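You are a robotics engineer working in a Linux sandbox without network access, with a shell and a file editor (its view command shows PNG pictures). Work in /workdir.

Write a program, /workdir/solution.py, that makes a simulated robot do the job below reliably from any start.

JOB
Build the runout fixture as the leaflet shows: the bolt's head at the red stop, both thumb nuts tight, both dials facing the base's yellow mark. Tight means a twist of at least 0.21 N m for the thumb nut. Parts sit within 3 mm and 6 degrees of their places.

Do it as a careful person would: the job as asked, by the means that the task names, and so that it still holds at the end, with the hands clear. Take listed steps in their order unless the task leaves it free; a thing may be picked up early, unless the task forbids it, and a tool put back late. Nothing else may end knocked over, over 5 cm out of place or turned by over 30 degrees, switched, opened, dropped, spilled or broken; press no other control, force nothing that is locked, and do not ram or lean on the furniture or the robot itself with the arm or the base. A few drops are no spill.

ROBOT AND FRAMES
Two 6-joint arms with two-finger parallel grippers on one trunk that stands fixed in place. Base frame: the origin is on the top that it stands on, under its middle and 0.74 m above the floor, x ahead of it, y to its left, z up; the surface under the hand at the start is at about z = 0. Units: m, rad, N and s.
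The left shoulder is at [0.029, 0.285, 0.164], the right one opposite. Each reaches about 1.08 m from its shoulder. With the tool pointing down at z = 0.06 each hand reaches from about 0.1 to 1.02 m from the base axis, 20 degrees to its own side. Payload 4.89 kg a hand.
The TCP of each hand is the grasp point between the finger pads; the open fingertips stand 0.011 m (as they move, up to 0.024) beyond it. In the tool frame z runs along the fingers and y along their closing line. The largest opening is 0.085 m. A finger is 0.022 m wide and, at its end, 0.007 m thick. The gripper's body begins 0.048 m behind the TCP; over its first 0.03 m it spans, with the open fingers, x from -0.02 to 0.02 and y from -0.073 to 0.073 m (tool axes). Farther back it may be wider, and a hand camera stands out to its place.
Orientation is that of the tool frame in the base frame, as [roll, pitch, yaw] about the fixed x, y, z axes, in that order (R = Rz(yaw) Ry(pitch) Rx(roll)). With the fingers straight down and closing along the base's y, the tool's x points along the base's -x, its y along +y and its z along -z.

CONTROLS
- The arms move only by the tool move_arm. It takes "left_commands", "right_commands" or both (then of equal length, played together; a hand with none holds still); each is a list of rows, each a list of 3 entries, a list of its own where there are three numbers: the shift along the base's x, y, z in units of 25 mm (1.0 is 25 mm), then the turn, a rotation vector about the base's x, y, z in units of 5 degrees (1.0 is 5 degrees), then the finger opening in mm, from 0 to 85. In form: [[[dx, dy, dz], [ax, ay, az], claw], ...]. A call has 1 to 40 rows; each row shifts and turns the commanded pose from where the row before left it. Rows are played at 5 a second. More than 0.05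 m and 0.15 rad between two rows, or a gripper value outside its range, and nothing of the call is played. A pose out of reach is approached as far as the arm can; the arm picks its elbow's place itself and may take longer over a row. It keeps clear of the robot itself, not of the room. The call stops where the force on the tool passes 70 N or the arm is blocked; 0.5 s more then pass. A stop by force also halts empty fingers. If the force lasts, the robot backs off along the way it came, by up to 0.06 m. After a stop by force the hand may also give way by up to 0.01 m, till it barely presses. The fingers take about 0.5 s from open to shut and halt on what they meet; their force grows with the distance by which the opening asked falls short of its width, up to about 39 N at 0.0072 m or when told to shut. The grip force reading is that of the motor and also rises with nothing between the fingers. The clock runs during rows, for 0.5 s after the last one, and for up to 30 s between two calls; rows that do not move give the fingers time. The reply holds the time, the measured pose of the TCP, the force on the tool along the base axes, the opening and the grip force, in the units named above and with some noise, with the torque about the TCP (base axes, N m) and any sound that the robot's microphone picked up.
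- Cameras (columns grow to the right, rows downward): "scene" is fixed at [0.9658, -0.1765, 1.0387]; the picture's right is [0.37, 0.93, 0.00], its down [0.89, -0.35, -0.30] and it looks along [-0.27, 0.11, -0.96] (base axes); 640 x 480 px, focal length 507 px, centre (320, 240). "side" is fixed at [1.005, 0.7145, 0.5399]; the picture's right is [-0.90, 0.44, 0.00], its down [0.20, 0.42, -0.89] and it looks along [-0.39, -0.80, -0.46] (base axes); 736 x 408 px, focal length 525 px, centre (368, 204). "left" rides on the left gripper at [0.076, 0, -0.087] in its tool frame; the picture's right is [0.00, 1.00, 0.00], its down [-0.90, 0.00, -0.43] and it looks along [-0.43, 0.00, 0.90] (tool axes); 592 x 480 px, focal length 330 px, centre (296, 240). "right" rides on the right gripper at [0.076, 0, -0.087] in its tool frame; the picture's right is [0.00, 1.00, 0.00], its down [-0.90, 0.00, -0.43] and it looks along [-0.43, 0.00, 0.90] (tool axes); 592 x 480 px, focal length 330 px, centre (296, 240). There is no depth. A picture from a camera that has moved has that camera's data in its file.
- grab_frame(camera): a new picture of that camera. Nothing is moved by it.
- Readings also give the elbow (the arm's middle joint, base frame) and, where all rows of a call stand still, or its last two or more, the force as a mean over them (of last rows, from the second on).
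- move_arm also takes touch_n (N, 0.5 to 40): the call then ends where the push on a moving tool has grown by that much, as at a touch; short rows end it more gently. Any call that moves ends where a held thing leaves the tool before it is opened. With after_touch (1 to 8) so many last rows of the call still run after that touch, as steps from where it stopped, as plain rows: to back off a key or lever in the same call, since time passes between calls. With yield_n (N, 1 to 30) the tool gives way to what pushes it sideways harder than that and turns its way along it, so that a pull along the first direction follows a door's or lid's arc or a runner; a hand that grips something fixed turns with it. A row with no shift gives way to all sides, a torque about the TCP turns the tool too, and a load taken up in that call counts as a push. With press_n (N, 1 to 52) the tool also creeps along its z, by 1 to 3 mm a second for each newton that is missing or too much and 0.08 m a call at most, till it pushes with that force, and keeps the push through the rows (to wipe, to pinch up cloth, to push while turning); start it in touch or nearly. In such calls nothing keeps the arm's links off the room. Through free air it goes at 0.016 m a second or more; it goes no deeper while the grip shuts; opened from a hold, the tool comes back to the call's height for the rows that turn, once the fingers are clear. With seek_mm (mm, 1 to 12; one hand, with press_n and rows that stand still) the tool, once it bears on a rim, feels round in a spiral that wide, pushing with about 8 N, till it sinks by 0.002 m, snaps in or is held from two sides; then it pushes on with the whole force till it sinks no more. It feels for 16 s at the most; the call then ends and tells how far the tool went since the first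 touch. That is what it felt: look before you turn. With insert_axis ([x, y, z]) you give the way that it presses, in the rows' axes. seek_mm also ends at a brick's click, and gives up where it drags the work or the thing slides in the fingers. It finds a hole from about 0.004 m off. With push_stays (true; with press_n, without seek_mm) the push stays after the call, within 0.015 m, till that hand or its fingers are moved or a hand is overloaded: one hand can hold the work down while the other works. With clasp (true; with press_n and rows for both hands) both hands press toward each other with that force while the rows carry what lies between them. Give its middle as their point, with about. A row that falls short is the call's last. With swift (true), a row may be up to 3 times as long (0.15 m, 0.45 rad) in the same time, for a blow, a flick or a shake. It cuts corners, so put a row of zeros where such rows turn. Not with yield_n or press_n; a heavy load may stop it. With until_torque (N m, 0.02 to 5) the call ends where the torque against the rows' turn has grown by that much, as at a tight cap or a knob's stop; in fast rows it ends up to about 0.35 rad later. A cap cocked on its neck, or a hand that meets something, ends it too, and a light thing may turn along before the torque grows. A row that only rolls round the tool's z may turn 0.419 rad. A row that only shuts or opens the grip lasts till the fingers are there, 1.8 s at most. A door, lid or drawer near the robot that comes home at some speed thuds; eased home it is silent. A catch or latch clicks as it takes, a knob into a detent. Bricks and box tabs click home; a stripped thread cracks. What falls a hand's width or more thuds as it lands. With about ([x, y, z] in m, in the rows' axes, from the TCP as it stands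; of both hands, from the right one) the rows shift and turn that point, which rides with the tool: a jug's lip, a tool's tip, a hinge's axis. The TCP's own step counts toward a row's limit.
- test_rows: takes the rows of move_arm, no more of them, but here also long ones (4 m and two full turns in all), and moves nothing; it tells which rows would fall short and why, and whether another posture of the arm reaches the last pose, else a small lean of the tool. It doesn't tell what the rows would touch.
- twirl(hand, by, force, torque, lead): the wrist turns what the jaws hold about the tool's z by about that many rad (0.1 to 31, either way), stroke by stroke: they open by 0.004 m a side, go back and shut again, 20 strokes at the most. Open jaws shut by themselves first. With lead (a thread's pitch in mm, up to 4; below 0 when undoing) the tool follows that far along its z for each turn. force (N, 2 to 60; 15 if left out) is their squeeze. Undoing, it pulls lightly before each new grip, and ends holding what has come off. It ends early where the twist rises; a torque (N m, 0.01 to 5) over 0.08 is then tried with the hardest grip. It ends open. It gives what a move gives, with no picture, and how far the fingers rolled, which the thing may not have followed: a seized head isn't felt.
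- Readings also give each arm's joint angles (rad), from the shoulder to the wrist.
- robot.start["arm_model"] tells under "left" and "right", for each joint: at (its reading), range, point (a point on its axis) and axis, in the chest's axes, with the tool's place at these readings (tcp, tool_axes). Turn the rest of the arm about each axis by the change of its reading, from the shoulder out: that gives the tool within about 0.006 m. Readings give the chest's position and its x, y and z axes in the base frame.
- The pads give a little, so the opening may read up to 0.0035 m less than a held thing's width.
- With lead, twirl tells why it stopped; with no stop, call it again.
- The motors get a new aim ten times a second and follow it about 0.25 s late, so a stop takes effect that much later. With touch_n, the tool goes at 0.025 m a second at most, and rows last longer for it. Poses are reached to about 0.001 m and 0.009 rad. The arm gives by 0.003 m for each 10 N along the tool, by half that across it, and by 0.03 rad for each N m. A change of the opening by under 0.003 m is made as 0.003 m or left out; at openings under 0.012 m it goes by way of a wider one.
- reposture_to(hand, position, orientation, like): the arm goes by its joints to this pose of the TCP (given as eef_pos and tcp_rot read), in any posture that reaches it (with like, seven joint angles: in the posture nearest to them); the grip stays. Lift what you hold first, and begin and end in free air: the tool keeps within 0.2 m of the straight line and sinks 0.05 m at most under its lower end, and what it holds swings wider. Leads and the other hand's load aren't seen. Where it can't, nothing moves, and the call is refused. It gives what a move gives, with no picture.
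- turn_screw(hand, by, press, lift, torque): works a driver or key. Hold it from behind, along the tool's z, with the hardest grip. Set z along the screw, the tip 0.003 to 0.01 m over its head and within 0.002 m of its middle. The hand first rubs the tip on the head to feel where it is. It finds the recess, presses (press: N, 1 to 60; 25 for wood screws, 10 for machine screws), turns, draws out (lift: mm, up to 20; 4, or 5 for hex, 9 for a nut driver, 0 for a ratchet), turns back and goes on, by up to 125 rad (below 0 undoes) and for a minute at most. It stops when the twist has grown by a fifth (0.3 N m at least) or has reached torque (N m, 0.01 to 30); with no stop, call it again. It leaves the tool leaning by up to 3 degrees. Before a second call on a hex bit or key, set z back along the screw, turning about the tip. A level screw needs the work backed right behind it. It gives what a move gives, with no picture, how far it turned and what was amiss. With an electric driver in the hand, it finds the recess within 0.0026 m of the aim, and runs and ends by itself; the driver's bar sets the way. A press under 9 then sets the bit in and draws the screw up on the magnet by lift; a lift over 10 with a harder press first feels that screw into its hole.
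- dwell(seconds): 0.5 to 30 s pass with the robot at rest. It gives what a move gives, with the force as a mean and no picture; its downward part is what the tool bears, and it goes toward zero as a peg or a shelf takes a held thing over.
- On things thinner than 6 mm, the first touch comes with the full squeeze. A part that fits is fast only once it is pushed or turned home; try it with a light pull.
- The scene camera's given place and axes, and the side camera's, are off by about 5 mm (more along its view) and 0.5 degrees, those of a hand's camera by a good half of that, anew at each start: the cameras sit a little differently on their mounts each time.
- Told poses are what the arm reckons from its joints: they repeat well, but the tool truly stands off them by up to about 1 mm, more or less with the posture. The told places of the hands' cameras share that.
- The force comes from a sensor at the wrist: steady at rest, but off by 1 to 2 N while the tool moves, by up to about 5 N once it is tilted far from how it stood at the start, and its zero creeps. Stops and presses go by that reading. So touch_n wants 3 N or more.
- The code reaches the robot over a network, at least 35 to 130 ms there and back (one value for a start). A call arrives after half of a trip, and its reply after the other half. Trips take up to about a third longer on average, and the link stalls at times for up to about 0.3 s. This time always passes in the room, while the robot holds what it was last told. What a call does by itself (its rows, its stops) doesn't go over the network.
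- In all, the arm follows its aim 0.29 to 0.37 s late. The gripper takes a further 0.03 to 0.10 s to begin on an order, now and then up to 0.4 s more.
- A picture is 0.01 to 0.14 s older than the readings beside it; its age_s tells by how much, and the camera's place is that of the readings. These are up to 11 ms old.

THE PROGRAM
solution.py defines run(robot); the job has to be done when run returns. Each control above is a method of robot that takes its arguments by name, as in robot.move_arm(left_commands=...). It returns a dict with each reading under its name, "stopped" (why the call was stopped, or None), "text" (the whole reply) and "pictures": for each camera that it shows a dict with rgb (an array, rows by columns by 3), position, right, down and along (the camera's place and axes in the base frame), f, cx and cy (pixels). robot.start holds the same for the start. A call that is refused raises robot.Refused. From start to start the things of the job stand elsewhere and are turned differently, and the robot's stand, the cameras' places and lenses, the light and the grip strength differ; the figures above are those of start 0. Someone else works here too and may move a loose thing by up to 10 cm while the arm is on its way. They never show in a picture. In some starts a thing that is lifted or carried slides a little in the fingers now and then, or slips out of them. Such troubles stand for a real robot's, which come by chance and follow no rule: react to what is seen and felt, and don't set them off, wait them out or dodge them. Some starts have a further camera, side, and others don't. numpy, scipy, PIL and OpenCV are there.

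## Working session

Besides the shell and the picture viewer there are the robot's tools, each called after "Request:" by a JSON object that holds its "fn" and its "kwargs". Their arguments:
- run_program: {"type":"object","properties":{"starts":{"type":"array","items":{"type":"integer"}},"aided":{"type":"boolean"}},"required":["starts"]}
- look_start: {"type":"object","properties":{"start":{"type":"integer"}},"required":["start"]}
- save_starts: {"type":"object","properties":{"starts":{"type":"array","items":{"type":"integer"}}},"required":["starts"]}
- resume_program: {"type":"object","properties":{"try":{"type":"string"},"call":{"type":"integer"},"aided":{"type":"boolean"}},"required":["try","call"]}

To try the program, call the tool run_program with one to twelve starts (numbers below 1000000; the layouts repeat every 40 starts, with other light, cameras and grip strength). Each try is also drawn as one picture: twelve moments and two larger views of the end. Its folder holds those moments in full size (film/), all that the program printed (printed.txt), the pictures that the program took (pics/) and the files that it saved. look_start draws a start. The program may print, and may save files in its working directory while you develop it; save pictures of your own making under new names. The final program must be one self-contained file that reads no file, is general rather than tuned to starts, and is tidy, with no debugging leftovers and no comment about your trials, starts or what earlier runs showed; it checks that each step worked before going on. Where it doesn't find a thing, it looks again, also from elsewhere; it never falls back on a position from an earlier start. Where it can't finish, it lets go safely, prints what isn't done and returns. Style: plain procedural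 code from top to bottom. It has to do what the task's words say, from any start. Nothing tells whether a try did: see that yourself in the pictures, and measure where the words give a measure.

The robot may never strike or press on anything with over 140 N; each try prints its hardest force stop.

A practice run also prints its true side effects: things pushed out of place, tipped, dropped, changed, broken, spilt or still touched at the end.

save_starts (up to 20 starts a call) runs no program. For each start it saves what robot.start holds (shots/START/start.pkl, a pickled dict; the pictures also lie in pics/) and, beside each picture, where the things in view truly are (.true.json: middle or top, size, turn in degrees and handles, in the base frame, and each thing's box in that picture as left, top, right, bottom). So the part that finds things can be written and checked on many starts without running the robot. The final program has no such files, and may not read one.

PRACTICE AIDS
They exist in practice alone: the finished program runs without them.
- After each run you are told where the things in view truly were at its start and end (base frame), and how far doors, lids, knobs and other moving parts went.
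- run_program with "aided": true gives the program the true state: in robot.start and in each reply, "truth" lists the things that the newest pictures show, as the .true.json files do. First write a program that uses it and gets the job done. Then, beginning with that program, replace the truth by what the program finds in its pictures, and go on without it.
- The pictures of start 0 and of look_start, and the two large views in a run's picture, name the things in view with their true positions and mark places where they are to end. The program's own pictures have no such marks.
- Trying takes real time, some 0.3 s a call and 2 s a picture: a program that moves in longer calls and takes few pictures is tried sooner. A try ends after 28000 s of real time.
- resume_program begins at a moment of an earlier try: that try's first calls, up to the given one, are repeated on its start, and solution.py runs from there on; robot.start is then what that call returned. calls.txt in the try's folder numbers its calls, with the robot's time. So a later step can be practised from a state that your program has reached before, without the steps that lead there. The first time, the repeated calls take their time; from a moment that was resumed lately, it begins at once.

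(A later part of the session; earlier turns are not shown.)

```bash
cd /workdir; cat src/i_carry.py
```

```text
# ---------------------------------------------------------------- carrying one part

SINK = [0, 0, -1]
NUT_TORQUE = 0.3
PUSHED = ("dowel", "stop", "column")
WASHER_DROP = 6
SLIDING = np.eye(6)[[0, 2, 4]]


def close_views(job, arm, point, yaw, height):
    """Near views of a point, from both sides and from behind."""
    eyes = apply(frame(point) @ spin(Z, yaw), np.array([(-0.18, -0.37, 1), (-0.18, 0.37, 1), (-0.6, 0, 0.95)]) * height * MM)
    if norm(eyes[1] - arm.pose[:3, 3]) < norm(eyes[0] - arm.pose[:3, 3]):
        eyes = eyes[[1, 0, 2]]
    return [view for view in (look_from(job, arm, eye, yaw) for eye in eyes) if view]


def locate(job, arm, part, yaw):
    """Corrects the poses of a part and of its loose neighbours from near by."""
    height = 175 if part.name == "dial" else np.clip(3.4 * part.model.radius / MM, 175, 230)
    views = close_views(job, arm, part.pose[:3, 3], yaw, height)
    for other in near(job.things, part.pose[:3, 3], 0.05, part):
        if other.state == "loose" and len(views_of(views, other.pose[:3, 3])) == 3:
            refit(job, other, views)
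    if refit(job, part, views, thorough=True) <= 0:
        raise forget(job, part, "is not where it was")


def across_ray(view, pose, by):
    return norm(np.cross(by, unit(pose[:3, 3] - view.pose[:3, 3])))


def still_there(job, arm, part, if_hidden):
    """Whether one picture from where the hand is shows the part at its pose."""
    view, others = take_view(job, arm), near(others_than(job, part), part.pose[:3, 3], 0.12)
    pose, score = fit(part.model, part.pose, [view], others, (3, 2, 1.5, 1), FLAT)
    note("glance", part.name, pose, part.pose, score)  # dev
    if len(visible_edges(view, part.model, part.pose, others)) < 0.35 * len(visible_edges(view, part.model, part.pose)):
        return if_hidden
    return score > KINDS[part.name].sure - 0.05 and across_ray(view, pose, gap(pose, part.pose)[0]) < 2.2 * MM


def clear_above(room, pose, points, way):
    """The pose drawn back along the way till the points are well above everything."""
    while headroom(room, apply(pose, points), 3) < 8 * MM:
        pose = moved(pose, 2 * MM * way)
    return pose


def height_over(arm, pose):
    return arm.pose[2, 3] - pose[2, 3]


def take(job, part, plan):
    """Grips a part and notes how it looks between the fingers."""
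    arm, grasp = plan.arm, plan.start @ plan.grip
    hover = clear_above(room_map(job), grasp, hand_points(plan.opening, 0), way_out(grasp))
    travel(job, arm, hover, plan.opening, rest=1)
    if not still_there(job, arm, part, if_hidden=True):
        job.shunned.append((arm.name, grasp))
        raise forget(job, part, "has been moved")
    if part.name == "washer":
        move(job, arm, [moved(grasp, -4 * MM * Z)], stride=3, touch_n=4)
    else:
        move(job, arm, [grasp], stride=5, touch_n=6)
    if height_over(arm, grasp) > 2.5 * MM:
        job.shunned.append((arm.name, grasp))
        raise forget(job, part, "could not be reached: the fingers met something")
    move(job, arm, [], 0, rest=2)
    if abs(arm.width - plan.width) > 3.5:
        width = arm.width
        job.shunned.append((arm.name, grasp))
        move(job, arm, [], plan.opening, rest=1)
        raise forget(job, part, f"was missed: the fingers shut to {width:.0f} mm")
    arm.load, arm.grip_width, part.state = part, arm.width, "held"
    arm.grip = plan.grip @ frame(apply(inverse(grasp), arm.pose[:3, 3]) * [1, 0, 1])
    view = take_view(job, arm)
    arm.snapshot = snapshot(view, part.model, view.pose @ inverse(arm.grip @ arm.mount),
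                            near(job.things, part.pose[:3, 3], 0.03))


def slid_poses(held, asides, turns):
    return [moved(shift(x, 0, z) @ held, turn=np.radians(turn) * Y) for x, z, turn in lattice(asides, (0, 4, 8), turns)]


def part_in_hand(view, held, look, edge_on):
    """Where a part is in the tool frame, judging by its look when it was gripped, and how well that fits.
    Of a dial seen edge on only the edges across it count, and it is taken to slide along the fingers alone."""
    asides, freedom = ((0,), SLIDING[1:]) if edge_on else ((0, -4, 4), SLIDING)
    if edge_on:
        look = Record(edges=look.edges[abs(look.edges[:, 3]) > 0.3], solids=[], radius=look.radius)
    best, score = held, fit(look, held, [view], (), (1,), freedom)[1]
    for turns, ways, surer in ((0,), freedom[:-1], 0.06), ((-16, -8, 0, 8, 16), freedom, 0.1):
        pose, rival = best_fit(look, slid_poses(held, asides, turns), [view], freedom=ways)
        if rival > score + surer:
            best, score = pose, rival
    return best, score


def dial_in_hand(view, held):
    """The same for a dial held by its rim, which can also roll between the pads: only its stem and its cap show that."""
    pose, _ = best_fit(DIAL, slid_poses(held, (0, -4, 4), (0, -10, 10)), [view], freedom=SLIDING)
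    rolling = np.r_[0, 0, 0, pose[:3, 0]][None]
    rolls = [(*fit(STEM, pose @ spin(X, roll), [view], (), (1.5, 1), rolling), abs(roll)) for roll in range(-15, 16)]
    rolled, score, _ = max(rolls, key=lambda found: found[1] - 0.004 * found[2])
    pose, score = fit(DIAL, rolled if score > 0.235 else pose, [view], (), (1.5, 1, 1), np.vstack([SLIDING, rolling]))
    return pose if norm(apply(pose, DIAL.corners) - apply(held, DIAL.corners)).max() > 1.5 * MM else held, score - 0.1


def has_slid(job, arm):
    """Looks at the part between the fingers and corrects the grip if it has slid along the pads or turned on them."""
    view, held, dial = take_view(job, arm), inverse(arm.grip), arm.load.name == "dial"
    view.pose = arm.mount
    by_rim = dial and abs(held[1, 0]) < 0.5
    pose, score = dial_in_hand(view, held) if by_rim else part_in_hand(view, held, arm.snapshot, dial)
    note("slide", arm.load.name, pose, held, score)  # dev
    if score < 0.2:
        raise Trouble(f"the {arm.load.name} lies askew in the fingers")
    arm.grip = inverse(pose)
    return pose is not held


def let_go(job, arm, opening):
    """Opens the fingers and draws them off."""
    part, here = arm.load, arm.pose
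    part.pose, part.state, arm.load = here @ inverse(arm.grip), "loose", None
    move(job, arm, [], opening, rest=2)
    move(job, arm, [clear_above(room_map(job), aimed(arm), hand_points(opening, 0), way_out(here))], stride=12, rest=1)


def lower(job, arm, target):
    """Lowers the held part till it touches."""
    move(job, arm, [moved(target, -3 * MM * Z)], stride=4, touch_n=4)
    note("lowered", arm.load.name, arm.pose, target, 0)  # dev


def tap_in(job, arm, target, depth):
    """Where a dial's plunger has met the rim of its hole, taps round about till it sinks in. Tells whether it did."""
    for x, y in np.vstack([circle(7, sides=6), circle(14, sides=10)]):
        if height_over(arm, target) < depth - 6 * MM:
            return True
        spot = shift(x, y, 0) @ target
        move(job, arm, [moved(arm.pose, 5 * MM * Z), moved(spot, (height_over(arm, target) + 5 * MM) * Z)], rest=1)
        lower(job, arm, spot)
    return False


def put(job, plan):
    """Lifts the held part, brings it to its goal and lets go once it is felt to be in place."""
    arm, part, room = plan.arm, plan.arm.load, room_map(job)
    depth = -headroom(room, apply(plan.goal, part.model.skin), 1)
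    inserted = depth > 4 * MM
    goal = shift(0, 1.8 * (part.name == "bolt" and inserted), 0) @ plan.goal
    move(job, arm, [moved(aimed(arm), 25 * MM * Z)], stride=8)
    for _ in range(5):
        travel(job, arm, moved(clear_above(room, goal @ arm.grip, carried_points(arm), Z), 16 * MM * Z), rest=1)
        if has_slid(job, arm):
            continue
        if inserted and part.name == "nut" and abs(inverse(arm.grip)[0, 3]) > 2 * MM:
            raise Trouble("the nut is held off its axis")
        target = goal @ arm.grip
        lower(job, arm, target)
        if not inserted or part.name in ("nut", "bolt"):
            break
        if (part.name != "dial" or tap_in(job, arm, target, depth)) and slide_in(job, arm, target, depth):
            break
    else:
        job.shunned.append((arm.name, goal @ arm.grip))
        raise Trouble(f"the {part.name} does not go into its place")
    if inserted and part.name == "nut":
        tighten(job, arm, target)
    if inserted and part.name == "bolt":
        move(job, arm, [moved(plan.goal @ arm.grip, height_over(arm, target) * Z)], rest=1)
    let_go(job, arm, plan.release)
    if inserted and part.name in PUSHED:
        push_home(job, arm, part, plan.goal)


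def slide_in(job, arm, target, depth):
    """Presses the held part down, feeling round for the hole where it bears on a rim. Tells whether it went in."""
    mouth, sinking = min(depth - 2.5 * MM, 12 * MM), True
    force = 16 if arm.load.name == "dowel" else 9
    for _ in range(6):
        before = height_over(arm, target)
        if before < (1.5 * MM if sinking else mouth):
            break
        if sinking:
            move(job, arm, [], rest=8, press_n=force, yield_n=1.5, insert_axis=SINK)
            note("pressed", arm.load.name, arm.pose, target, 0)  # dev
            sinking = before - 4 * MM > height_over(arm, target) > 3 * MM
        else:
            move(job, arm, [], rest=2, press_n=force, seek_mm=5, insert_axis=SINK)
            note("sought", arm.load.name, arm.pose, target, 0)  # dev
            if height_over(arm, target) > before - 4 * MM:
                break
    went_in = height_over(arm, target) < mouth
    move(job, arm, [arm.pose])
    return went_in


def top_press(part, goal, hand):
    """The hand's pose when its shut fingertips rest on the part at its goal."""
    return moved(hand, goal[:3, 3] + (part.model.corners[:, 2].max() + fingertip(0) * MM) * Z - hand[:3, 3])


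def push_home(job, arm, part, goal):
    """Presses on the part's top with the shut fingertips till it is at its height."""
    home = top_press(part, goal, aimed(arm))
    move(job, arm, [moved(home, height_over(arm, home) * Z)], 0, rest=1)
    move(job, arm, [home], stride=4, touch_n=4)
    for force in range(20, 53, 8):
        before = height_over(arm, home)
        move(job, arm, [], rest=7, press_n=force, yield_n=1.5)
        note("pushed", part.name, arm.pose, home, force)  # dev
        if before - 0.3 * MM < height_over(arm, home) < 1.5 * MM:
            break
    part.pose = moved(goal, height_over(arm, home) * Z)
    move(job, arm, [moved(arm.pose, 15 * MM * Z)], 28, stride=12, rest=1)


def twirl(job, arm, by):
    reply = job.robot.twirl(hand=arm.name, by=by, force=15, torque=NUT_TORQUE * (1 if by > 0 else 2), lead=1.5 * np.sign(by))
    read(arm, reply)
    arm.aim = arm.told
    note(f"twirled {reply['fingers rolled']} {reply['stopped']} w{arm.width}", "nut", arm.pose, arm.pose, 0)  # dev
    return reply["stopped"] or ""


def tighten(job, arm, target):
    """Screws the held nut down and notes whether the torque was reached."""
    for _ in range(5):
        stopped = twirl(job, arm, 31)
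        if stopped or height_over(arm, target) < -4 * MM:
            break
    arm.load.tight = "torque asked" in stopped


def finish(job, part, plan):
    """Drives home a part that already stands in its place. A nut that went tight too early is first eased back."""
    arm = plan.arm
    if part.name == "nut":
        take(job, part, plan)
        if part.tight:
            twirl(job, arm, -7)
        tighten(job, arm, plan.goal @ arm.grip)
        let_go(job, arm, plan.release)
    else:
        travel(job, arm, moved(top_press(part, plan.goal, plan.goal @ plan.grip), 25 * MM * Z), 0)
        push_home(job, arm, part, plan.goal)


def is_at(part, goal):
    if KINDS[part.name].round:
        return norm(gap(part.pose, goal)[0]) < 2.6 * MM and abs(part.pose[:3, 2] @ goal[:3, 2]) > np.cos(np.radians(10))
    if part.name == "bolt":
        return norm(gap(part.pose, goal)[0]) < 2.6 * MM and degrees_between(part.pose[:3, 1], goal[:3, 1]) < 5
    misses = [gap(part.pose @ turn, goal) for turn in KINDS[part.name].alike]
    return any(norm(by) < 2.6 * MM and norm(turn) < np.radians(5) for by, turn in misses)


def shove(job, part):
    """Slides a part that cannot be gripped toward free room with the shut fingertips, and has it looked for there."""
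    plan = plan_shove(room_map(job, part), job.arms, part)
    if plan is None:
        raise forget(job, part, "leaves no room for the fingers")
    print("shove", part.name, plan.arm.name, plan.cost, plan.way * 1000, plan.on_top, tilt(plan.hand), plan.hand[:3, 3] * 1000)  # dev
    arm, before = plan.arm, apply(part.pose, part.model.corners)
    locate(job, arm, part, heading(plan.hand))
    if cKDTree(before).query(apply(part.pose, part.model.corners))[0].max() > 5 * MM:
        return
    job.shunned.append((arm.name, plan.hand))
    travel(job, arm, clear_above(room_map(job), moved(plan.hand, 10 * MM * Z), hand_points(0, 0), Z), 0)
    if plan.on_top:
        move(job, arm, [moved(plan.hand, -4 * MM * Z)], stride=3, touch_n=4)
        move(job, arm, [moved(arm.pose, plan.way)], stride=3, press_n=6, insert_axis=SINK)
    elif not move(job, arm, [plan.hand], stride=4, touch_n=5):
        move(job, arm, [moved(plan.hand, plan.way)], stride=5, touch_n=10)
    went = (arm.pose[:3, 3] - plan.hand[:3, 3]) * [1, 1, 0]
    move(job, arm, [moved(arm.pose, 40 * MM * Z - 4 * MM * unit(plan.way))], stride=10)
    part.pose = moved(part.pose, went)
    forget(job, part, "has been slid")


def confirm(job, arm, part, goal):
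    """Makes sure by sight where a part lies that has just been let go."""
    if not (is_at(part, goal) and still_there(job, arm, part, if_hidden=False)):
        locate(job, arm, part, heading(arm.pose))


def carry(job, part, goals, most_tilt=0):
    """Takes a part one step toward one of the goals, or out of the way if there are none. Tells whether it found a way."""
    drop = shift(0, 0, WASHER_DROP * (part.name == "washer"))
    goals = [drop @ goal for goal in goals]
    plan = plan_step(room_map(job, part), job.arms, part, goals, most_tilt)
    if plan:
        locate(job, plan.arm, part, heading(plan.start @ plan.grip))
        plan = plan_step(room_map(job, part), [plan.arm], part, goals, most_tilt)
    if not plan:
        return False
    print("plan", part.name, plan.arm.name, plan.final, round(plan.cost, 1), tilt(plan.start @ plan.grip).round(), tilt(plan.goal @ plan.grip).round(), plan.width, plan.opening, plan.release, (inverse(plan.grip)[:3, 3] * 1000).round())  # dev
    if plan.final and part.name in (*PUSHED, "nut") and is_started(part.pose, plan.goal):
        finish(job, part, plan)
    else:
        take(job, part, plan)
        put(job, plan)
    if plan.final and part.name == "washer":
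        part.pose = plan.goal = inverse(drop) @ plan.goal
    confirm(job, plan.arm, part, plan.goal)
    return True
```

```bash
cd /workdir; cat src/j_job.py
```

```text
# ---------------------------------------------------------------- the job

MOST_ROUNDS = 100
FLOORS = (0, MAT_TOP, 20, BASE_TOP)


def loose(job, name=None):
    return [t for t in job.things if name in (None, t.name) and t.state == "loose"]


def steps_left(job):
    return [(name, goal) for name, goal in STEPS if not any(t.state == "set" and t.pose is goal for t in job.things)]


def tick_off(job):
    """Counts a step as done once its part has been seen in place and, if it is a nut, felt to be tight."""
    for name, goal in steps_left(job):
        for part in [t for t in loose(job, name) if is_at(t, goal) and (t.tight or name != "nut")][:1]:
            part.pose, part.state = goal, "set"
            job.sweeps = 0


def arm_for(job, point):
    return job.arms[int(point[1] > 0)] if abs(point[1]) > 0.1 else min(job.arms, key=lambda arm: arm.parked)


def look_around(job, point, yaw):
    """Looks for the lost parts within a hand's breadth of a point, on the table and on the fixture."""
    arm = arm_for(job, point)
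    spot = np.r_[np.clip(point[:2], TABLE_LOW + 0.1, TABLE_HIGH - 0.1), 0]
    views = close_views(job, arm, spot, yaw * arm.side, 270) + close_views(job, arm, spot, (yaw - 90) * arm.side, 270)
    for other in near(loose(job), spot, 0.1):
        if len(views_of(views, other.pose[:3, 3])) > 3 and refit(job, other, views) < -0.08:
            job.things = others_than(job, other)
    identify(job, views, spot[:2] - 0.16, spot[:2] + 0.16, FLOORS)
    identify(job, views, np.array([-0.06, -0.17]), np.array([0.06, 0.17]), (42, 56, 70, 112))
    identify_perched(job, views)


def look_everywhere(job, aside):
    views = [view for arm in job.arms for view in sweep(job, arm, aside)]
    identify(job, views, floors=FLOORS)
    identify_perched(job, views)


def look_for_lost(job):
    """Makes the next search for a lost part: about the point where it was, or all over the table."""
    point, variation = job.searches[0]
    try:
        if point is None:
            look_everywhere(job, variation)
        else:
            look_around(job, point, variation)
    finally:
        job.searches = job.searches[1:] if missing(job, job.doubted[-1].name) else []


def inspect(job):
    """Looks again at the fitted parts that no later one covers; one that is out of place counts as loose again."""
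    fitted = [t for _, goal in STEPS for t in job.things if t.pose is goal]
    for number, part in enumerate(fitted):
        goal = part.pose
        if all(norm(apply(t.pose, t.model.skin)[:, :2] - goal[:2, 3]).min() > 2 * MM for t in fitted[number + 1:]):
            arm = arm_for(job, goal[:3, 3])
            locate(job, arm, part, 45 * arm.side)
            if is_at(part, goal):
                part.pose = goal
            else:
                part.state = "loose"


def burden(job, part):
    """A loose part that lies over this one, or None."""
    own = apply(part.pose, part.model.skin[::3])
    below = cKDTree(own[:, :2])
    for other in near(loose(job), part.pose[:3, 3], part.model.radius, part):
        points = apply(other.pose, other.model.skin[::3])
        over = below.query(points[:, :2])[0] < 1.5 * MM
        under = cKDTree(points[:, :2]).query(own[:, :2])[0] < 1.5 * MM
        if over.sum() > 5 and points[over, 2].mean() > own[under, 2].mean() + 2 * MM:
            return other
    return None


def on_base(part):
    return (abs(apply(part.pose, part.model.skin)[:, :2]) < np.array([40, 150]) * MM).all(1).any()


def next_part(job, name, goal):
    """The part to move next and its goals. Dials are stood on their posts first, where they can be gripped from above;
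    what lies on the base or on a wanted part is taken out of the way."""
    lying = [dial for dial in loose(job, "dial") if dial.pose[2, 2] < 0.9 and name in ("dowel", "dial")]
    strays = [t for t in loose(job) if t.name != name and on_base(t)]
    part = min(lying or strays or loose(job, name),
               key=lambda t: norm(gap(t.pose, goal)[0]) - t.pose[2, 2] ** 2 + 5 * bool(burden(job, t)) - 2 * on_base(t))
    if burden(job, part):
        return burden(job, part), [], 0
    if lying:
        posts = [home for home in KINDS["dial"].homes if overlap("dial", home, others_than(job, part)) < 0.04]
        return part, [post @ turn for post in posts for turn in (EYE, spin(Z, 180))], 60
    return part, [] if strays else [goal @ turn for turn in KINDS[name].turns], 0


def move_part(job, part, goals, most_tilt):
    """Carries the part; where the fingers have no room, carries off a neighbour or else slides the part aside."""
    if carry(job, part, goals, most_tilt):
        return
    neighbours = sorted(near(loose(job), part.pose[:3, 3], part.model.radius + 0.05, part),
                        key=lambda t: norm(gap(t.pose, part.pose)[0]) + (t.name == "dial" and t.pose[2, 2] > 0.9))
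    for group in [[t] for t in neighbours] + [neighbours]:
        would_help = plan_step(room_map(job, part, *group), job.arms, part, goals, most_tilt)
        if would_help and any(carry(job, t, []) for t in group):
            return
    shove(job, part)


def hampered(job, part):
    """Whether the leaflet stands so far to one side that the upper arm might brush it in reaching for the part."""
    arm = job.arms[int((job.arms[0].bench @ job.leaflet.pose)[1, 3] > 0)]
    angles = solve(arm, moved(DOWN, [*part.pose[:2, 3], 0.06]))
    return (abs((arm.bench @ job.leaflet.pose)[1, 3]) > 0.025 and angles is not None
            and angles[0] * arm.axes[0, 2] * arm.side > 0
            and arm_clearance(arm, room_map(job, *others_than(job, job.leaflet)), angles) < 25 * MM)


def slide_leaflet(job, by):
    """Pushes the leaflet's stand along the mat's edge with the open fingers, once no part lies in its way."""
    leaflet, way = job.leaflet, np.sign(by)
    for part in loose(job):
        points = apply(inverse(leaflet.pose), apply(part.pose, part.model.skin))
        if ((points[:, 0] < 12 * MM) & (abs(points[:, 1] - by / 2) < 0.26 + abs(by) / 2)).any():
            return move_part(job, part, [], 0)
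    arm = job.arms[int(way < 0)]
    beside = leaflet.pose @ LEAN @ shift(-4, -way * 239, 166) @ spin(Y, -90) @ spin(Z, -way * 90)
    before = beside @ shift(0, 0, -60)
    travel(job, arm, before, 85)
    if not move(job, arm, [beside], stride=5, touch_n=6):
        move(job, arm, [moved(beside, (by + way * 15 * MM) * Y)], stride=5, touch_n=12)
        leaflet.pose = moved(leaflet.pose, (arm.pose[1, 3] - beside[1, 3] - way * 15 * MM) * Y)
    move(job, arm, [arm.pose @ shift(15, 0, 0), arm.pose @ shift(15, 0, -60)], stride=10)
    locate_leaflet(job, arm)


def restore_leaflet(job):
    for _ in range(5):
        away = 0 if job.leaflet_home is None else gap(job.arms[0].bench @ job.leaflet.pose, job.leaflet_home)[0][1]
        if abs(away) < 15 * MM:
            return
        slide_leaflet(job, away)
    raise Stuck("the leaflet is not back in its place")


def advance(job, name, goal):
    """Does the next thing that helps this step on."""
    part, goals, most_tilt = next_part(job, name, goal)
    if hampered(job, part):
        slide_leaflet(job, -(job.arms[0].bench @ job.leaflet.pose)[1, 3])
    else:
        move_part(job, part, goals, most_tilt)


def set_down(job, arm):
    """Lays what the hand holds on a free part of the mat, if the grip allows in a way in which it lies still."""
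    room, part = room_map(job), arm.load
    part.pose = aimed(arm) @ inverse(arm.grip)
    still = [place @ turn for place in free_places(room, part) for turn in KINDS[part.name].alike]
    as_held = [resting(part.model, moved(part.pose, spot - part.pose[:3, 3]), MAT_TOP) for spot in free_spots(room, part)]
    for places, lift in (still, 0), (as_held, 10):
        poses = [shift(0, 0, lift) @ place @ arm.grip for place in places]
        for pose in sorted((pose for pose in poses if tilt(pose) < 62), key=lambda pose: norm(np.r_[gap(arm.pose, pose)])):
            ease, opening = hand_ease(room, pose, round(arm.width))
            if ease < 1 and arm_ease(room, pose, arm)[0] < 1.5:
                travel(job, arm, moved(clear_above(room, pose, carried_points(arm), Z), 30 * MM * Z))
                move(job, arm, [moved(pose, -15 * MM * Z)], stride=4, touch_n=4)
                let_go(job, arm, opening)
                return locate(job, arm, part, heading(arm.pose))
    raise Stuck(f"there is no room to lay the {part.name} down")


def recover(job):
    """After a mishap: raises the hand at work and sets down what it holds."""
    for arm in job.arms:
        if not arm.parked and arm.pose[2, 3] < 0.22:
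            higher = moved(aimed(arm), min(0.07, 0.22 - arm.pose[2, 3]) * Z)
            move(job, arm, [clear_above(room_map(job), higher, carried_points(arm), Z)], stride=10)
        if arm.load:
            set_down(job, arm)


def work(job):
    """Does one round of work. Tells whether the fixture is finished."""
    tick_off(job)
    left = steps_left(job)
    if len(STEPS) - len(left) >= LAST_STEP: return True  # dev
    if not job.surveyed:
        survey(job)
        if any(missing(job, name) for name in KINDS):
            look_everywhere(job, 0.03)
    elif job.searches:
        lost_at = job.doubted[-1].pose[:3, 3]
        job.disturbed |= job.doubted[-1].state == "held" and (abs(lost_at[:2]) < (0.12, 0.23)).all()
        look_for_lost(job)
    elif job.disturbed or not left:
        job.disturbed = False
        inspect(job)
        return not steps_left(job)
    elif loose(job, left[0][0]):
        advance(job, *left[0])
    elif job.sweeps < 4:
        job.sweeps += 1
        look_everywhere(job, (0.06, 0.03, -0.03, 0)[job.sweeps - 1])
    else:
        raise Stuck(f"a {left[0][0]} cannot be found")
    checkpoint(job)  # dev
    return False


def build(job):
    """Works through the steps in the leaflet's order, trying again where something goes wrong."""
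    shaken = False
    for _ in range(MOST_ROUNDS):
        try:
            if shaken:
                recover(job)
                shaken = False
            if work(job):
                return
        except (Trouble, job.robot.Refused) as trouble:
            print(f"Trying again: {trouble}.")
            setback(job)  # dev
            shaken = True
    raise Stuck("too much went wrong")


def stand_clear(job):
    """Lays down what a hand still holds, puts the leaflet back and draws both arms up."""
    for duty in recover, restore_leaflet, park_both:
        for attempt in range(3):
            try:
                if attempt:
                    recover(job)
                duty(job)
                break
            except (Trouble, Stuck, job.robot.Refused) as trouble:
                print(f"While clearing up: {trouble}.")


def run(robot):
    job = Record(robot=robot, arms=[make_arm(robot.start, "right", -1), make_arm(robot.start, "left", 1)],
                 things=[], leaflet=None, leaflet_home=None, surveyed=False,
                 doubted=[], shunned=[], searches=[], sweeps=0, disturbed=False)
    try:
        build(job)
    except Stuck as trouble:
        print(f"Stopped: {trouble}.")
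    stand_clear(job)
    finished(job)  # dev
    left = [name for name, _ in steps_left(job)]
    print("Not fitted: " + ", ".join(left) + "." if left else "The fixture is built.")
```

View /workdir/tmp/end1.png

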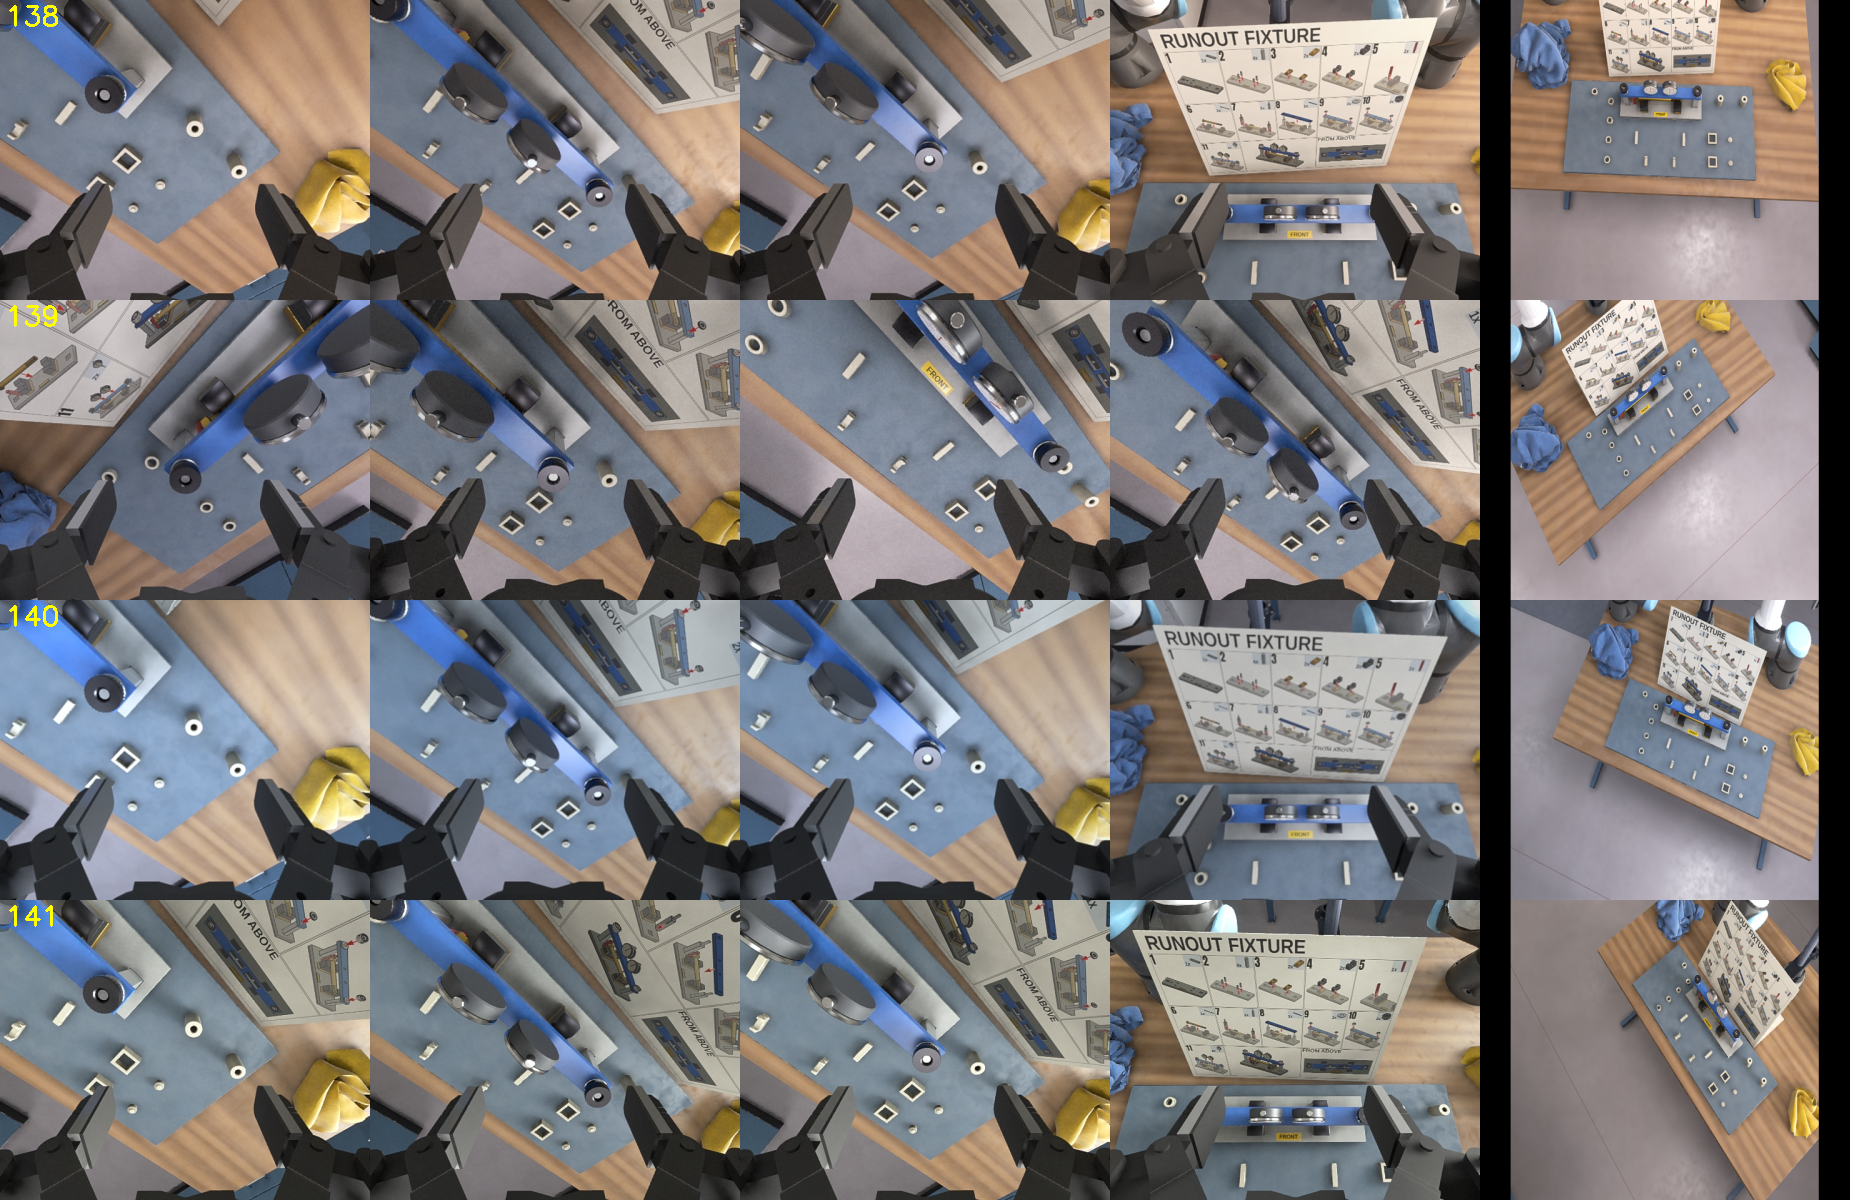

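View /workdir/tmp/end2.png

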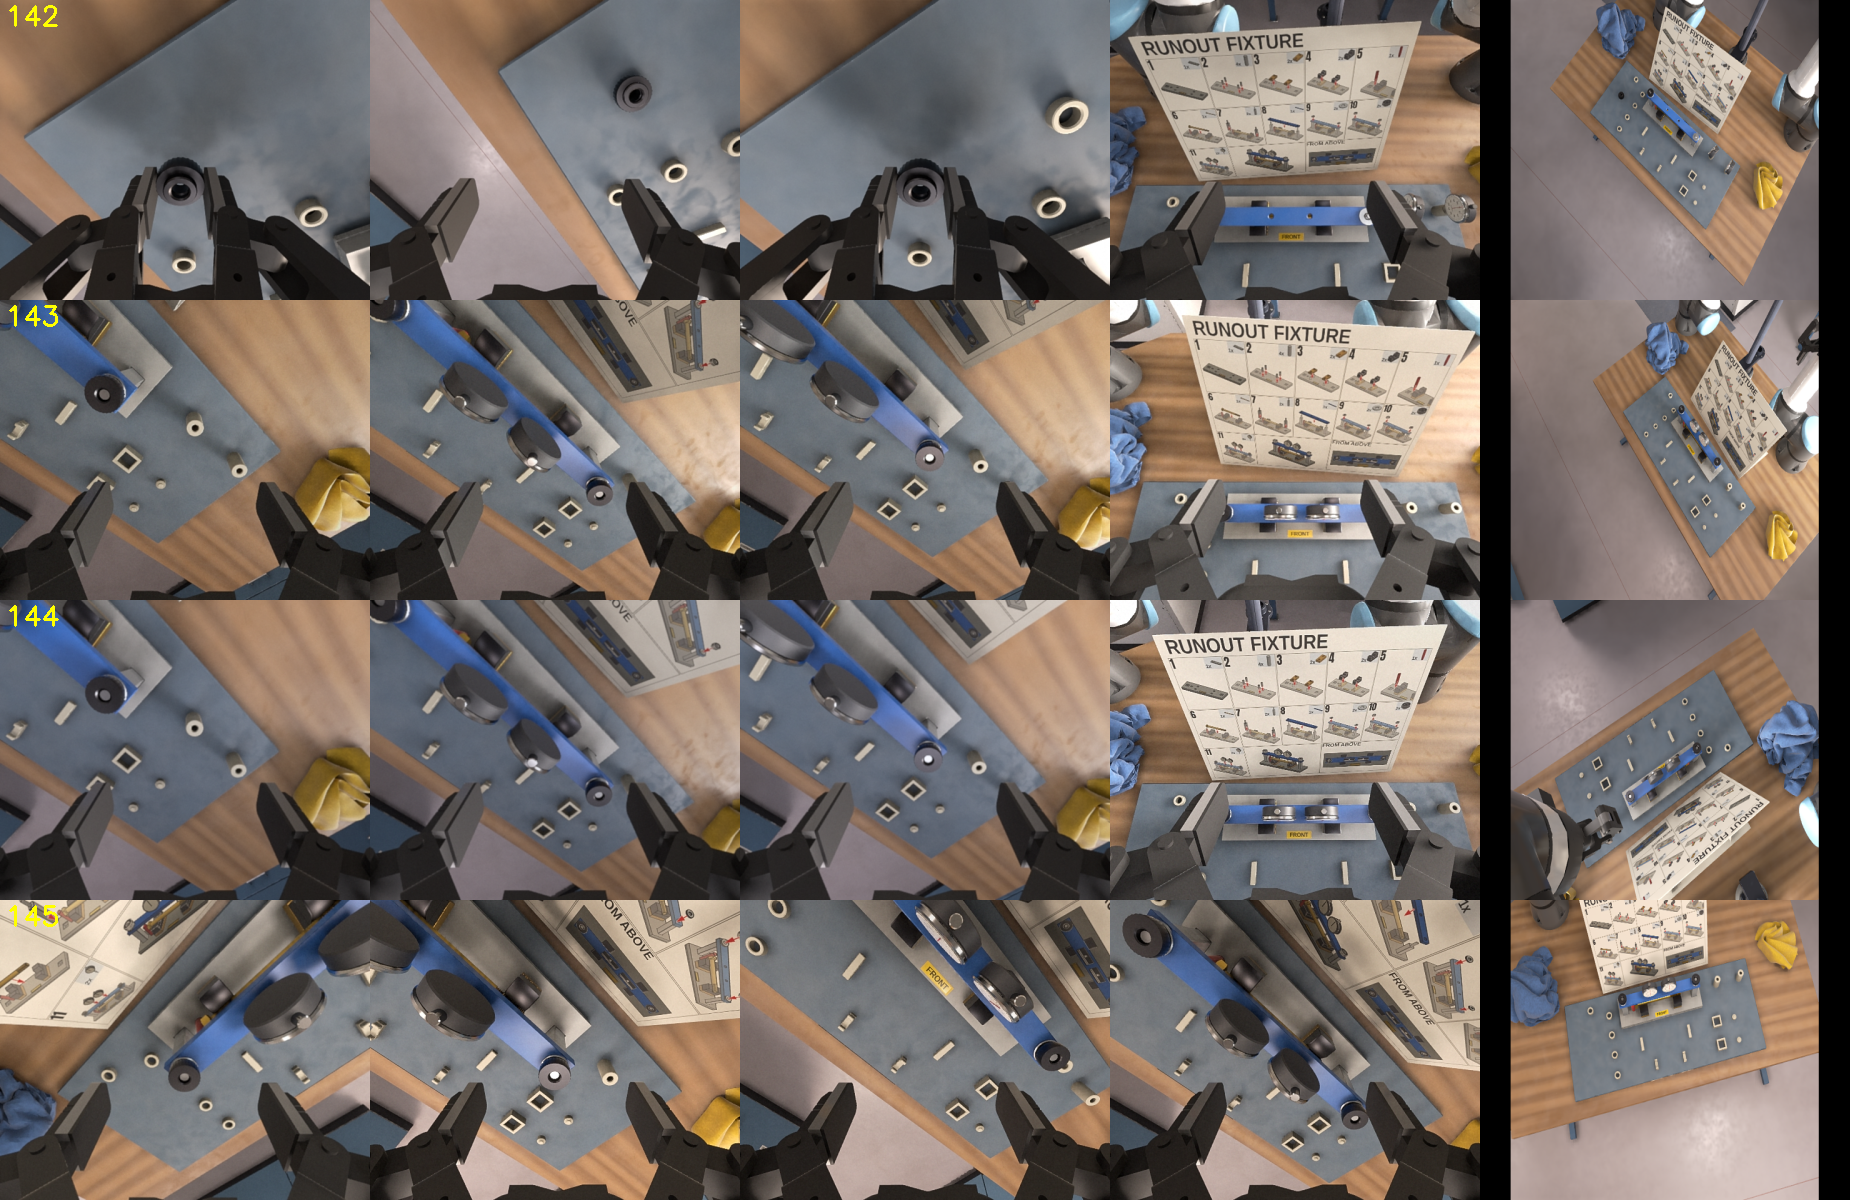

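```bash
cd /workdir; cat src/h_plan.py
```

```text
# ---------------------------------------------------------------- choosing grips

EASY = 3


@lru_cache(None)
def grips(name):
    """The ways to grip a part: for each turn of the tool in the part's frame, the tool's places, the firmest first."""
    sort, ways = KINDS[name], []
    offsets = lattice([0] if name == "nut" else np.arange(-12, 13, 3), [0], np.r_[-2:6, 6:20:2]) * MM
    for held in sort.holds:
        middle = held.patch.mean(0)
        for lean, flip in lattice(np.arange(0, 360, 7.5), [0, 180] if len(sort.turns) == 1 else [0]):
            turn = moved(held.place, -held.place[:3, 3]) @ spin(Y, lean) @ DOWN @ spin(Z, flip)
            local = ((held.patch - middle) @ turn[:3, :3])[None] - offsets[:, None]
            covered, after_sliding = (((abs(local[..., 0]) < 11.1 * MM) & (local[..., 2] < end * MM)).mean(1)
                                      for end in (0.1, -6.9))
            costs = (held.cost + 2.5 * (1 - covered) + 0.8 * (1 - after_sliding)
                     + 15 * abs(offsets[:, 0]) + 15 * offsets[:, 2])
            origins = middle + (offsets - fingertip(held.width) * MM * Z) @ turn[:3, :3].T
            skin = sort.model.skin[::5] @ turn[:3, :3]
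            behind = skin[abs(skin[:, 0] - middle @ turn[:3, 0]) < 35 * MM, 2].min() - origins @ turn[:3, 2]
            places = [(costs[i], moved(turn, origins[i])) for i in np.argsort(costs)
                      if covered[i] > 0.4 and behind[i] > -45 * MM]
            skin = apply(inverse(places[0][1]), sort.model.skin[::5]) if places else None
            if places and all(depth_in(solid, skin).max() < MM for solid in fingers(held.width + 16, held.width)):
                ways.append(Record(turn=turn, width=held.width, places=places,
                                   origins=np.array([p[:3, 3] for _, p in places])))
    return ways


def tilt(pose):
    return np.degrees(np.arccos(np.clip(-pose[..., 2, 2], -1, 1)))


def way_out(pose):
    """The direction nearest to straight up in which open fingers slide off what they held."""
    return unit(Z - pose[2, 1] * pose[:3, 1])


def maybe_free(room, pose, way):
    """A rough test of all the places of one way to grip a part at this pose: where might the hand have room?"""
    key = pose.round(4).tobytes(), id(way)
    if key not in room.known:
        points = hand_points(min(85, way.width + 6), way.width)[::13] @ (pose @ way.turn)[:3, :3].T
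        cloud = (apply(pose, way.origins)[:, None] + points).reshape(-1, 3)
        room.known[key] = (cloud[:, 2] > room.heights[1][map_cells(cloud)] + MM).reshape(len(way.origins), -1).all(1)
    return room.known[key]


def hand_ease(room, pose, width):
    """What it costs to have the hand at this pose (more where it is tight), and how far it may open there."""
    key = pose.round(4).tobytes(), width
    if key not in room.known:
        room.known[key] = np.inf, 0
        for cost, margin, spare in (1.6, 1, 6), (0.8, 3, 8), (0.3, 3, 14), (0, 6, 16):
            points = apply(pose, hand_points(min(85, width + spare), width))
            if headroom(room, points, margin) < 1.4 * MM or headroom(room, points + 20 * MM * way_out(pose), margin) < 0:
                break
            room.known[key] = cost, min(85, width + spare)
    return room.known[key]


def arm_ease(room, pose, arm):
    """What it costs to have the arm at this pose, and its joint angles there."""
    key = pose.round(4).tobytes(), arm.name
    if key not in room.known:
        angles = solve(arm, pose)
        clearance = -1 if angles is None else arm_clearance(arm, room, angles)
        room.known[key] = (np.inf, arm.zero) if clearance < 0 else (
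            60 * max(0, 20 * MM - clearance) + max(0, abs(angles[-1]) - 2.6)
            + 20 * max(0, -arm.side * (arm.bench @ pose)[1, 3] - 0.22) + 2 * failures(room, arm, pose), angles)
    return room.known[key]


def reaches(arm, pose):
    return all(solve(arm, moved(pose, height * Z)) is not None for height in (0, 0.08))


def plan_carry(room, arms, name, pose, goals, extras, most_tilt, limit=np.inf):
    """The easiest way to take a part from a pose to one of the goals, each with its extra cost; None if there is none."""
    starts, goals, options = pose @ np.array(KINDS[name].alike), np.array(goals), []
    for way in grips(name):
        taking, leaving = starts @ way.turn, goals @ way.turn
        ending = np.where(tilt(leaving) < most_tilt + 1, (tilt(leaving) / 50) ** 2 + extras, np.inf)
        for k in np.flatnonzero(tilt(taking) < 65) if ending.min() < np.inf else ():
            turning = np.arccos(np.clip((leaving[:, :3, :3] * taking[k, :3, :3]).sum((1, 2)) / 2 - 0.5, -1, 1))
            for arm in arms:
                least = ((tilt(taking[k]) / 50) ** 2 + 2 * max(0, -arm.side * pose[1, 3])
                         + 0.12 * norm(gap(arm.pose, taking[k])[1]) + ending + 0.12 * turning)
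                options.append((least.min() + way.places[0][0], least, way, starts[k], arm))
    best = None
    for lowest, least, way, start, arm in sorted(options, key=lambda option: option[0]):
        for k in np.flatnonzero(maybe_free(room, start, way)) if lowest < limit else ():
            firmness, grip = way.places[k]
            reach, angles = arm_ease(room, start @ way.places[0][1], arm)
            spent = firmness + reach + 0.12 * max(0, abs(angles - arm.angles).max() - np.pi)
            for end in np.argsort(least):
                if least[end] + spent >= limit:
                    break
                if maybe_free(room, goals[end], way)[k]:
                    there, final = arm_ease(room, goals[end] @ way.places[0][1], arm)
                    cost = least[end] + spent + there + 0.3 * max(0, abs(final - angles).max() - np.pi)
                    tight, opening = hand_ease(room, start @ grip, way.width) if cost < limit else (np.inf, 0)
                    cramped, release = hand_ease(room, goals[end] @ grip, way.width) if cost + tight < limit else (np.inf, 0)
                    if cost + tight + cramped < limit and reaches(arm, start @ grip) and reaches(arm, goals[end] @ grip):
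                        best = Record(cost=cost + tight + cramped, arm=arm, start=start, grip=grip, width=way.width,
                                      opening=opening, release=release, goal=goals[end], choice=end)
                        limit = best.cost - 0.03
    return best


def free_spots(room, part):
    """A few points on the mat with much room about them."""
    space = cv2.distanceTransform(np.uint8(room.heights[3] < (MAT_TOP + 1) * MM), cv2.DIST_L2, 5)
    spots = lattice(*(steps(low + 40, high - 40, 10) for low, high in MAT), [MAT_TOP]) * MM
    worth = np.minimum(space[map_cells(spots)], 70) - 60 * norm(spots - part.pose[:3, 3]) - 30 * abs(spots[:, 1])
    chosen = []
    for spot in spots[np.argsort(-worth)]:
        if len(chosen) < 4 and all(norm(spot - other) > 0.06 for other in chosen + [part.pose[:3, 3]]):
            chosen.append(spot)
    return chosen


def free_places(room, part):
    """Poses for the part at the free spots, in each way that it can lie."""
    sort = KINDS[part.name]
    places = [resting(sort.model, frame(spot) @ spin(Z, yaw) @ frame(turn=turn_between(rest, Z)), MAT_TOP)
              for spot in free_spots(room, part) for rest in sort.rests for yaw in range(0, 360, 30)]
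    return [place for place in places if headroom(room, apply(place, sort.model.skin), 6) > -MM]


def plan_step(room, arms, part, goals, most_tilt):
    """The next carry on a part's way to one of the goals: straight there, or to a free place for a new grip.
    With no goals, the part is only to be taken out of the way."""
    direct = plan_carry(room, arms, part.name, part.pose, goals, 0, most_tilt) if len(goals) else None
    places = [] if direct and direct.cost < EASY + 1 + tilt(direct.goal @ direct.grip) / 30 else free_places(room, part)
    later = np.array([EASY + 5 * (1 - place[2, 2]) * (part.name != "dial") for place in places])
    settled = (later > EASY + 1) | (len(goals) == 0)
    for count in range(25 if places else 0):
        aside = plan_carry(room, arms, part.name, part.pose, places, later + 20 * (count == 24) * ~settled, 60,
                           direct.cost if direct else np.inf)
        if aside is None:
            break
        if settled[aside.choice]:
            aside.final = False
            return aside
        onward = plan_carry(room, arms, part.name, aside.goal, goals, 0, most_tilt)
        later[aside.choice] += max(0, (onward.cost if onward else 12) - 1 - most_tilt / 40)
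        settled[aside.choice] = True
    if direct:
        direct.final = True
    return direct


def free_slides(room, part):
    """The level shifts by which a part can slide without meeting anything, those to the most open places first."""
    points, slides = apply(part.pose, part.model.skin[::3]), []
    around = part.pose[:3, 3] + np.vstack([np.c_[circle(size, sides=48), np.zeros(48)] for size in steps(0.06, 0.2, 0.01)])

    def buried(way):
        return (points[:, 2] < room.heights[1][map_cells(points + way)] - 2 * MM).mean()

    for direction in np.c_[circle(2), np.zeros(24)]:
        for way in np.outer(steps(0.01, 0.2, 0.01), direction):
            middle = (part.pose[:3, 3] + way)[:2]
            if buried(way) > buried(0) + 0.01 or (middle < TABLE_LOW + 0.06).any() or (middle > TABLE_HIGH - 0.07).any():
                break
            rise = room.heights[3][map_cells(around + way)] - points[:, 2].min()
            crowding = np.clip(rise / norm(around - part.pose[:3, 3]) - 0.3, 0, 1).mean()
            slides.append((20 * crowding + 8 * norm(way), way))
    return sorted((slide for slide in slides if norm(slide[1]) > 0.035), key=lambda slide: slide[0])


def plan_slide(room, arms, part, way, limit):
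    """The easiest way to slide a part so far: pushed from behind or, with no room for that, drawn along by its top."""
    points, middle, best = apply(part.pose, part.model.skin), part.pose[:3, 3], None
    offsets = (points - middle) * [1, 1, 0]
    top = points[np.argmax(points[:, 2] - 0.7 * norm(offsets))]
    tips = []
    for lift in (2, 5, 8, 13):
        height = points[:, 2].min() + lift * MM
        ahead = offsets[(norm(np.cross(offsets, unit(way))) < 14 * MM) & (points[:, 2] > height - 1.5 * MM)] @ unit(way)
        if height < top[2] - 1.5 * MM:
            tips.append((lift / 10, np.r_[(middle + (ahead.min(initial=0) - 17 * MM) * unit(way))[:2], height]))
    for extra, tip in tips + [(5 + 40 * norm(way), top)]:
        for lean, yaw in lattice((0, 20, -20, 40, -40), range(0, 360, 30)):
            hand = frame(tip) @ spin(Z, yaw) @ spin(Y, lean) @ DOWN @ shift(0, 0, -fingertip(0) - 0.2 * abs(lean))
            path, spent = [moved(hand, share * way) for share in steps(0, 1, 0.01 / norm(way))], extra + abs(lean) / 30
            if spent < limit and all(hand_ease(room, pose, 0)[0] < np.inf for pose in path):
                spent += max(hand_ease(room, pose, 0)[0] for pose in path)
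                for arm in arms:
                    cost = spent + max(arm_ease(room, pose, arm)[0] for pose in (hand, path[-1]))
                    if cost < limit:
                        best, limit = Record(cost=cost, arm=arm, hand=hand, way=way, on_top=tip is top), cost
    return best


def plan_shove(room, arms, part):
    """The easiest slide that takes a part to a more open place, if possible one where it can be gripped."""
    best, limit = None, 20
    for crowding, way in free_slides(room, part)[:60]:
        plan = plan_slide(room, arms, part, way, limit - crowding)
        if plan:
            onward = plan_step(room, arms, thing(part.name, part.model, moved(part.pose, way), "loose"), [], 0)
            plan.cost += crowding + (min(onward.cost - EASY, 5) if onward else 6)
            if plan.cost < limit:
                best, limit = plan, plan.cost
    return best
```

```bash
cd /workdir; cat t74.py; grep -n "twirl" runs/040_start142/calls.txt; python t74.py 040_start142 1838 1873
```

```text
"""t74.py run lo hi: raw pictures of a final-build run by call number"""
import sys,glob,os,json,numpy as np,cv2
from PIL import Image
run,lo,hi=sys.argv[1],int(sys.argv[2]),int(sys.argv[3])
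calls=[l.split() for l in open(f'runs/{run}/calls.txt') if 'grab_frame' in l]
fs=sorted([f for f in glob.glob(f'runs/{run}/pics/*.png') if not os.path.basename(f).startswith('000_')],key=lambda f:int(os.path.basename(f).split('_')[0]))
print(len(calls),len(fs)); ims=[]
for c,f in zip(calls,fs):
    if lo<=int(c[0])<=hi:
        j=json.load(open(f[:-4]+'.json')); print(c[0],c[1],os.path.basename(f),{k:np.round(v,3).tolist() for k,v in j.items() if k in('position','along')})
        im=cv2.resize(np.array(Image.open(f))[...,:3],None,fx=.7,fy=.7,interpolation=cv2.INTER_AREA); cv2.putText(im,c[0],(5,20),0,.7,(255,255,0),2); ims.append(im)
while len(ims)%4: ims.append(ims[0]*0)
Image.fromarray(np.vstack([np.hstack(ims[i:i+4]) for i in range(0,len(ims),4)])).save('tmp/a.png')
474:474 836.7 s twirl
475:475 899.2 s twirl
476:476 922.7 s twirl
713 713
1838 2842.9 1906_right.png {'position': [0.419, -0.379, 0.192], 'along': [0.217, 0.376, -0.901]}
1840 2844.9 1908_right.png {'position': [0.532, -0.443, 0.191], 'along': [0.217, 0.376, -0.901]}
1842 2846.7 1910_right.png {'position': [0.439, -0.475, 0.183], 'along': [0.218, 0.376, -0.901]}
1844 2851.0 1912_right.png {'position': [0.445, -0.44, 0.146], 'along': [0.255, 0.347, -0.903]}
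1847 2854.1 1915_right.png {'position': [0.446, -0.44, 0.122], 'along': [0.255, 0.347, -0.903]}
1850 2858.2 1919_right.png {'position': [0.512, -0.455, 0.145], 'along': [0.214, 0.373, -0.903]}
1854 2863.5 1923_right.png {'position': [0.512, -0.455, 0.146], 'along': [0.213, 0.373, -0.903]}
1856 2868.4 1925_right.png {'position': [0.479, -0.389, 0.192], 'along': [0.214, 0.373, -0.903]}
1858 2870.4 1927_right.png {'position': [0.592, -0.453, 0.193], 'along': [0.212, 0.373, -0.903]}
1860 2872.3 1929_right.png {'position': [0.498, -0.485, 0.184], 'along': [0.214, 0.373, -0.903]}
1862 2875.7 1931_right.png {'position': [0.518, -0.459, 0.145], 'along': [0.171, 0.398, -0.902]}
1865 2879.0 1934_right.png {'position': [0.519, -0.46, 0.122], 'along': [0.172, 0.397, -0.902]}
1868 2883.0 1937_right.png {'position': [0.452, -0.445, 0.145], 'along': [0.22, 0.374, -0.901]}
1872 2888.3 1941_right.png {'position': [0.452, -0.445, 0.145], 'along': [0.22, 0.375, -0.901]}
```

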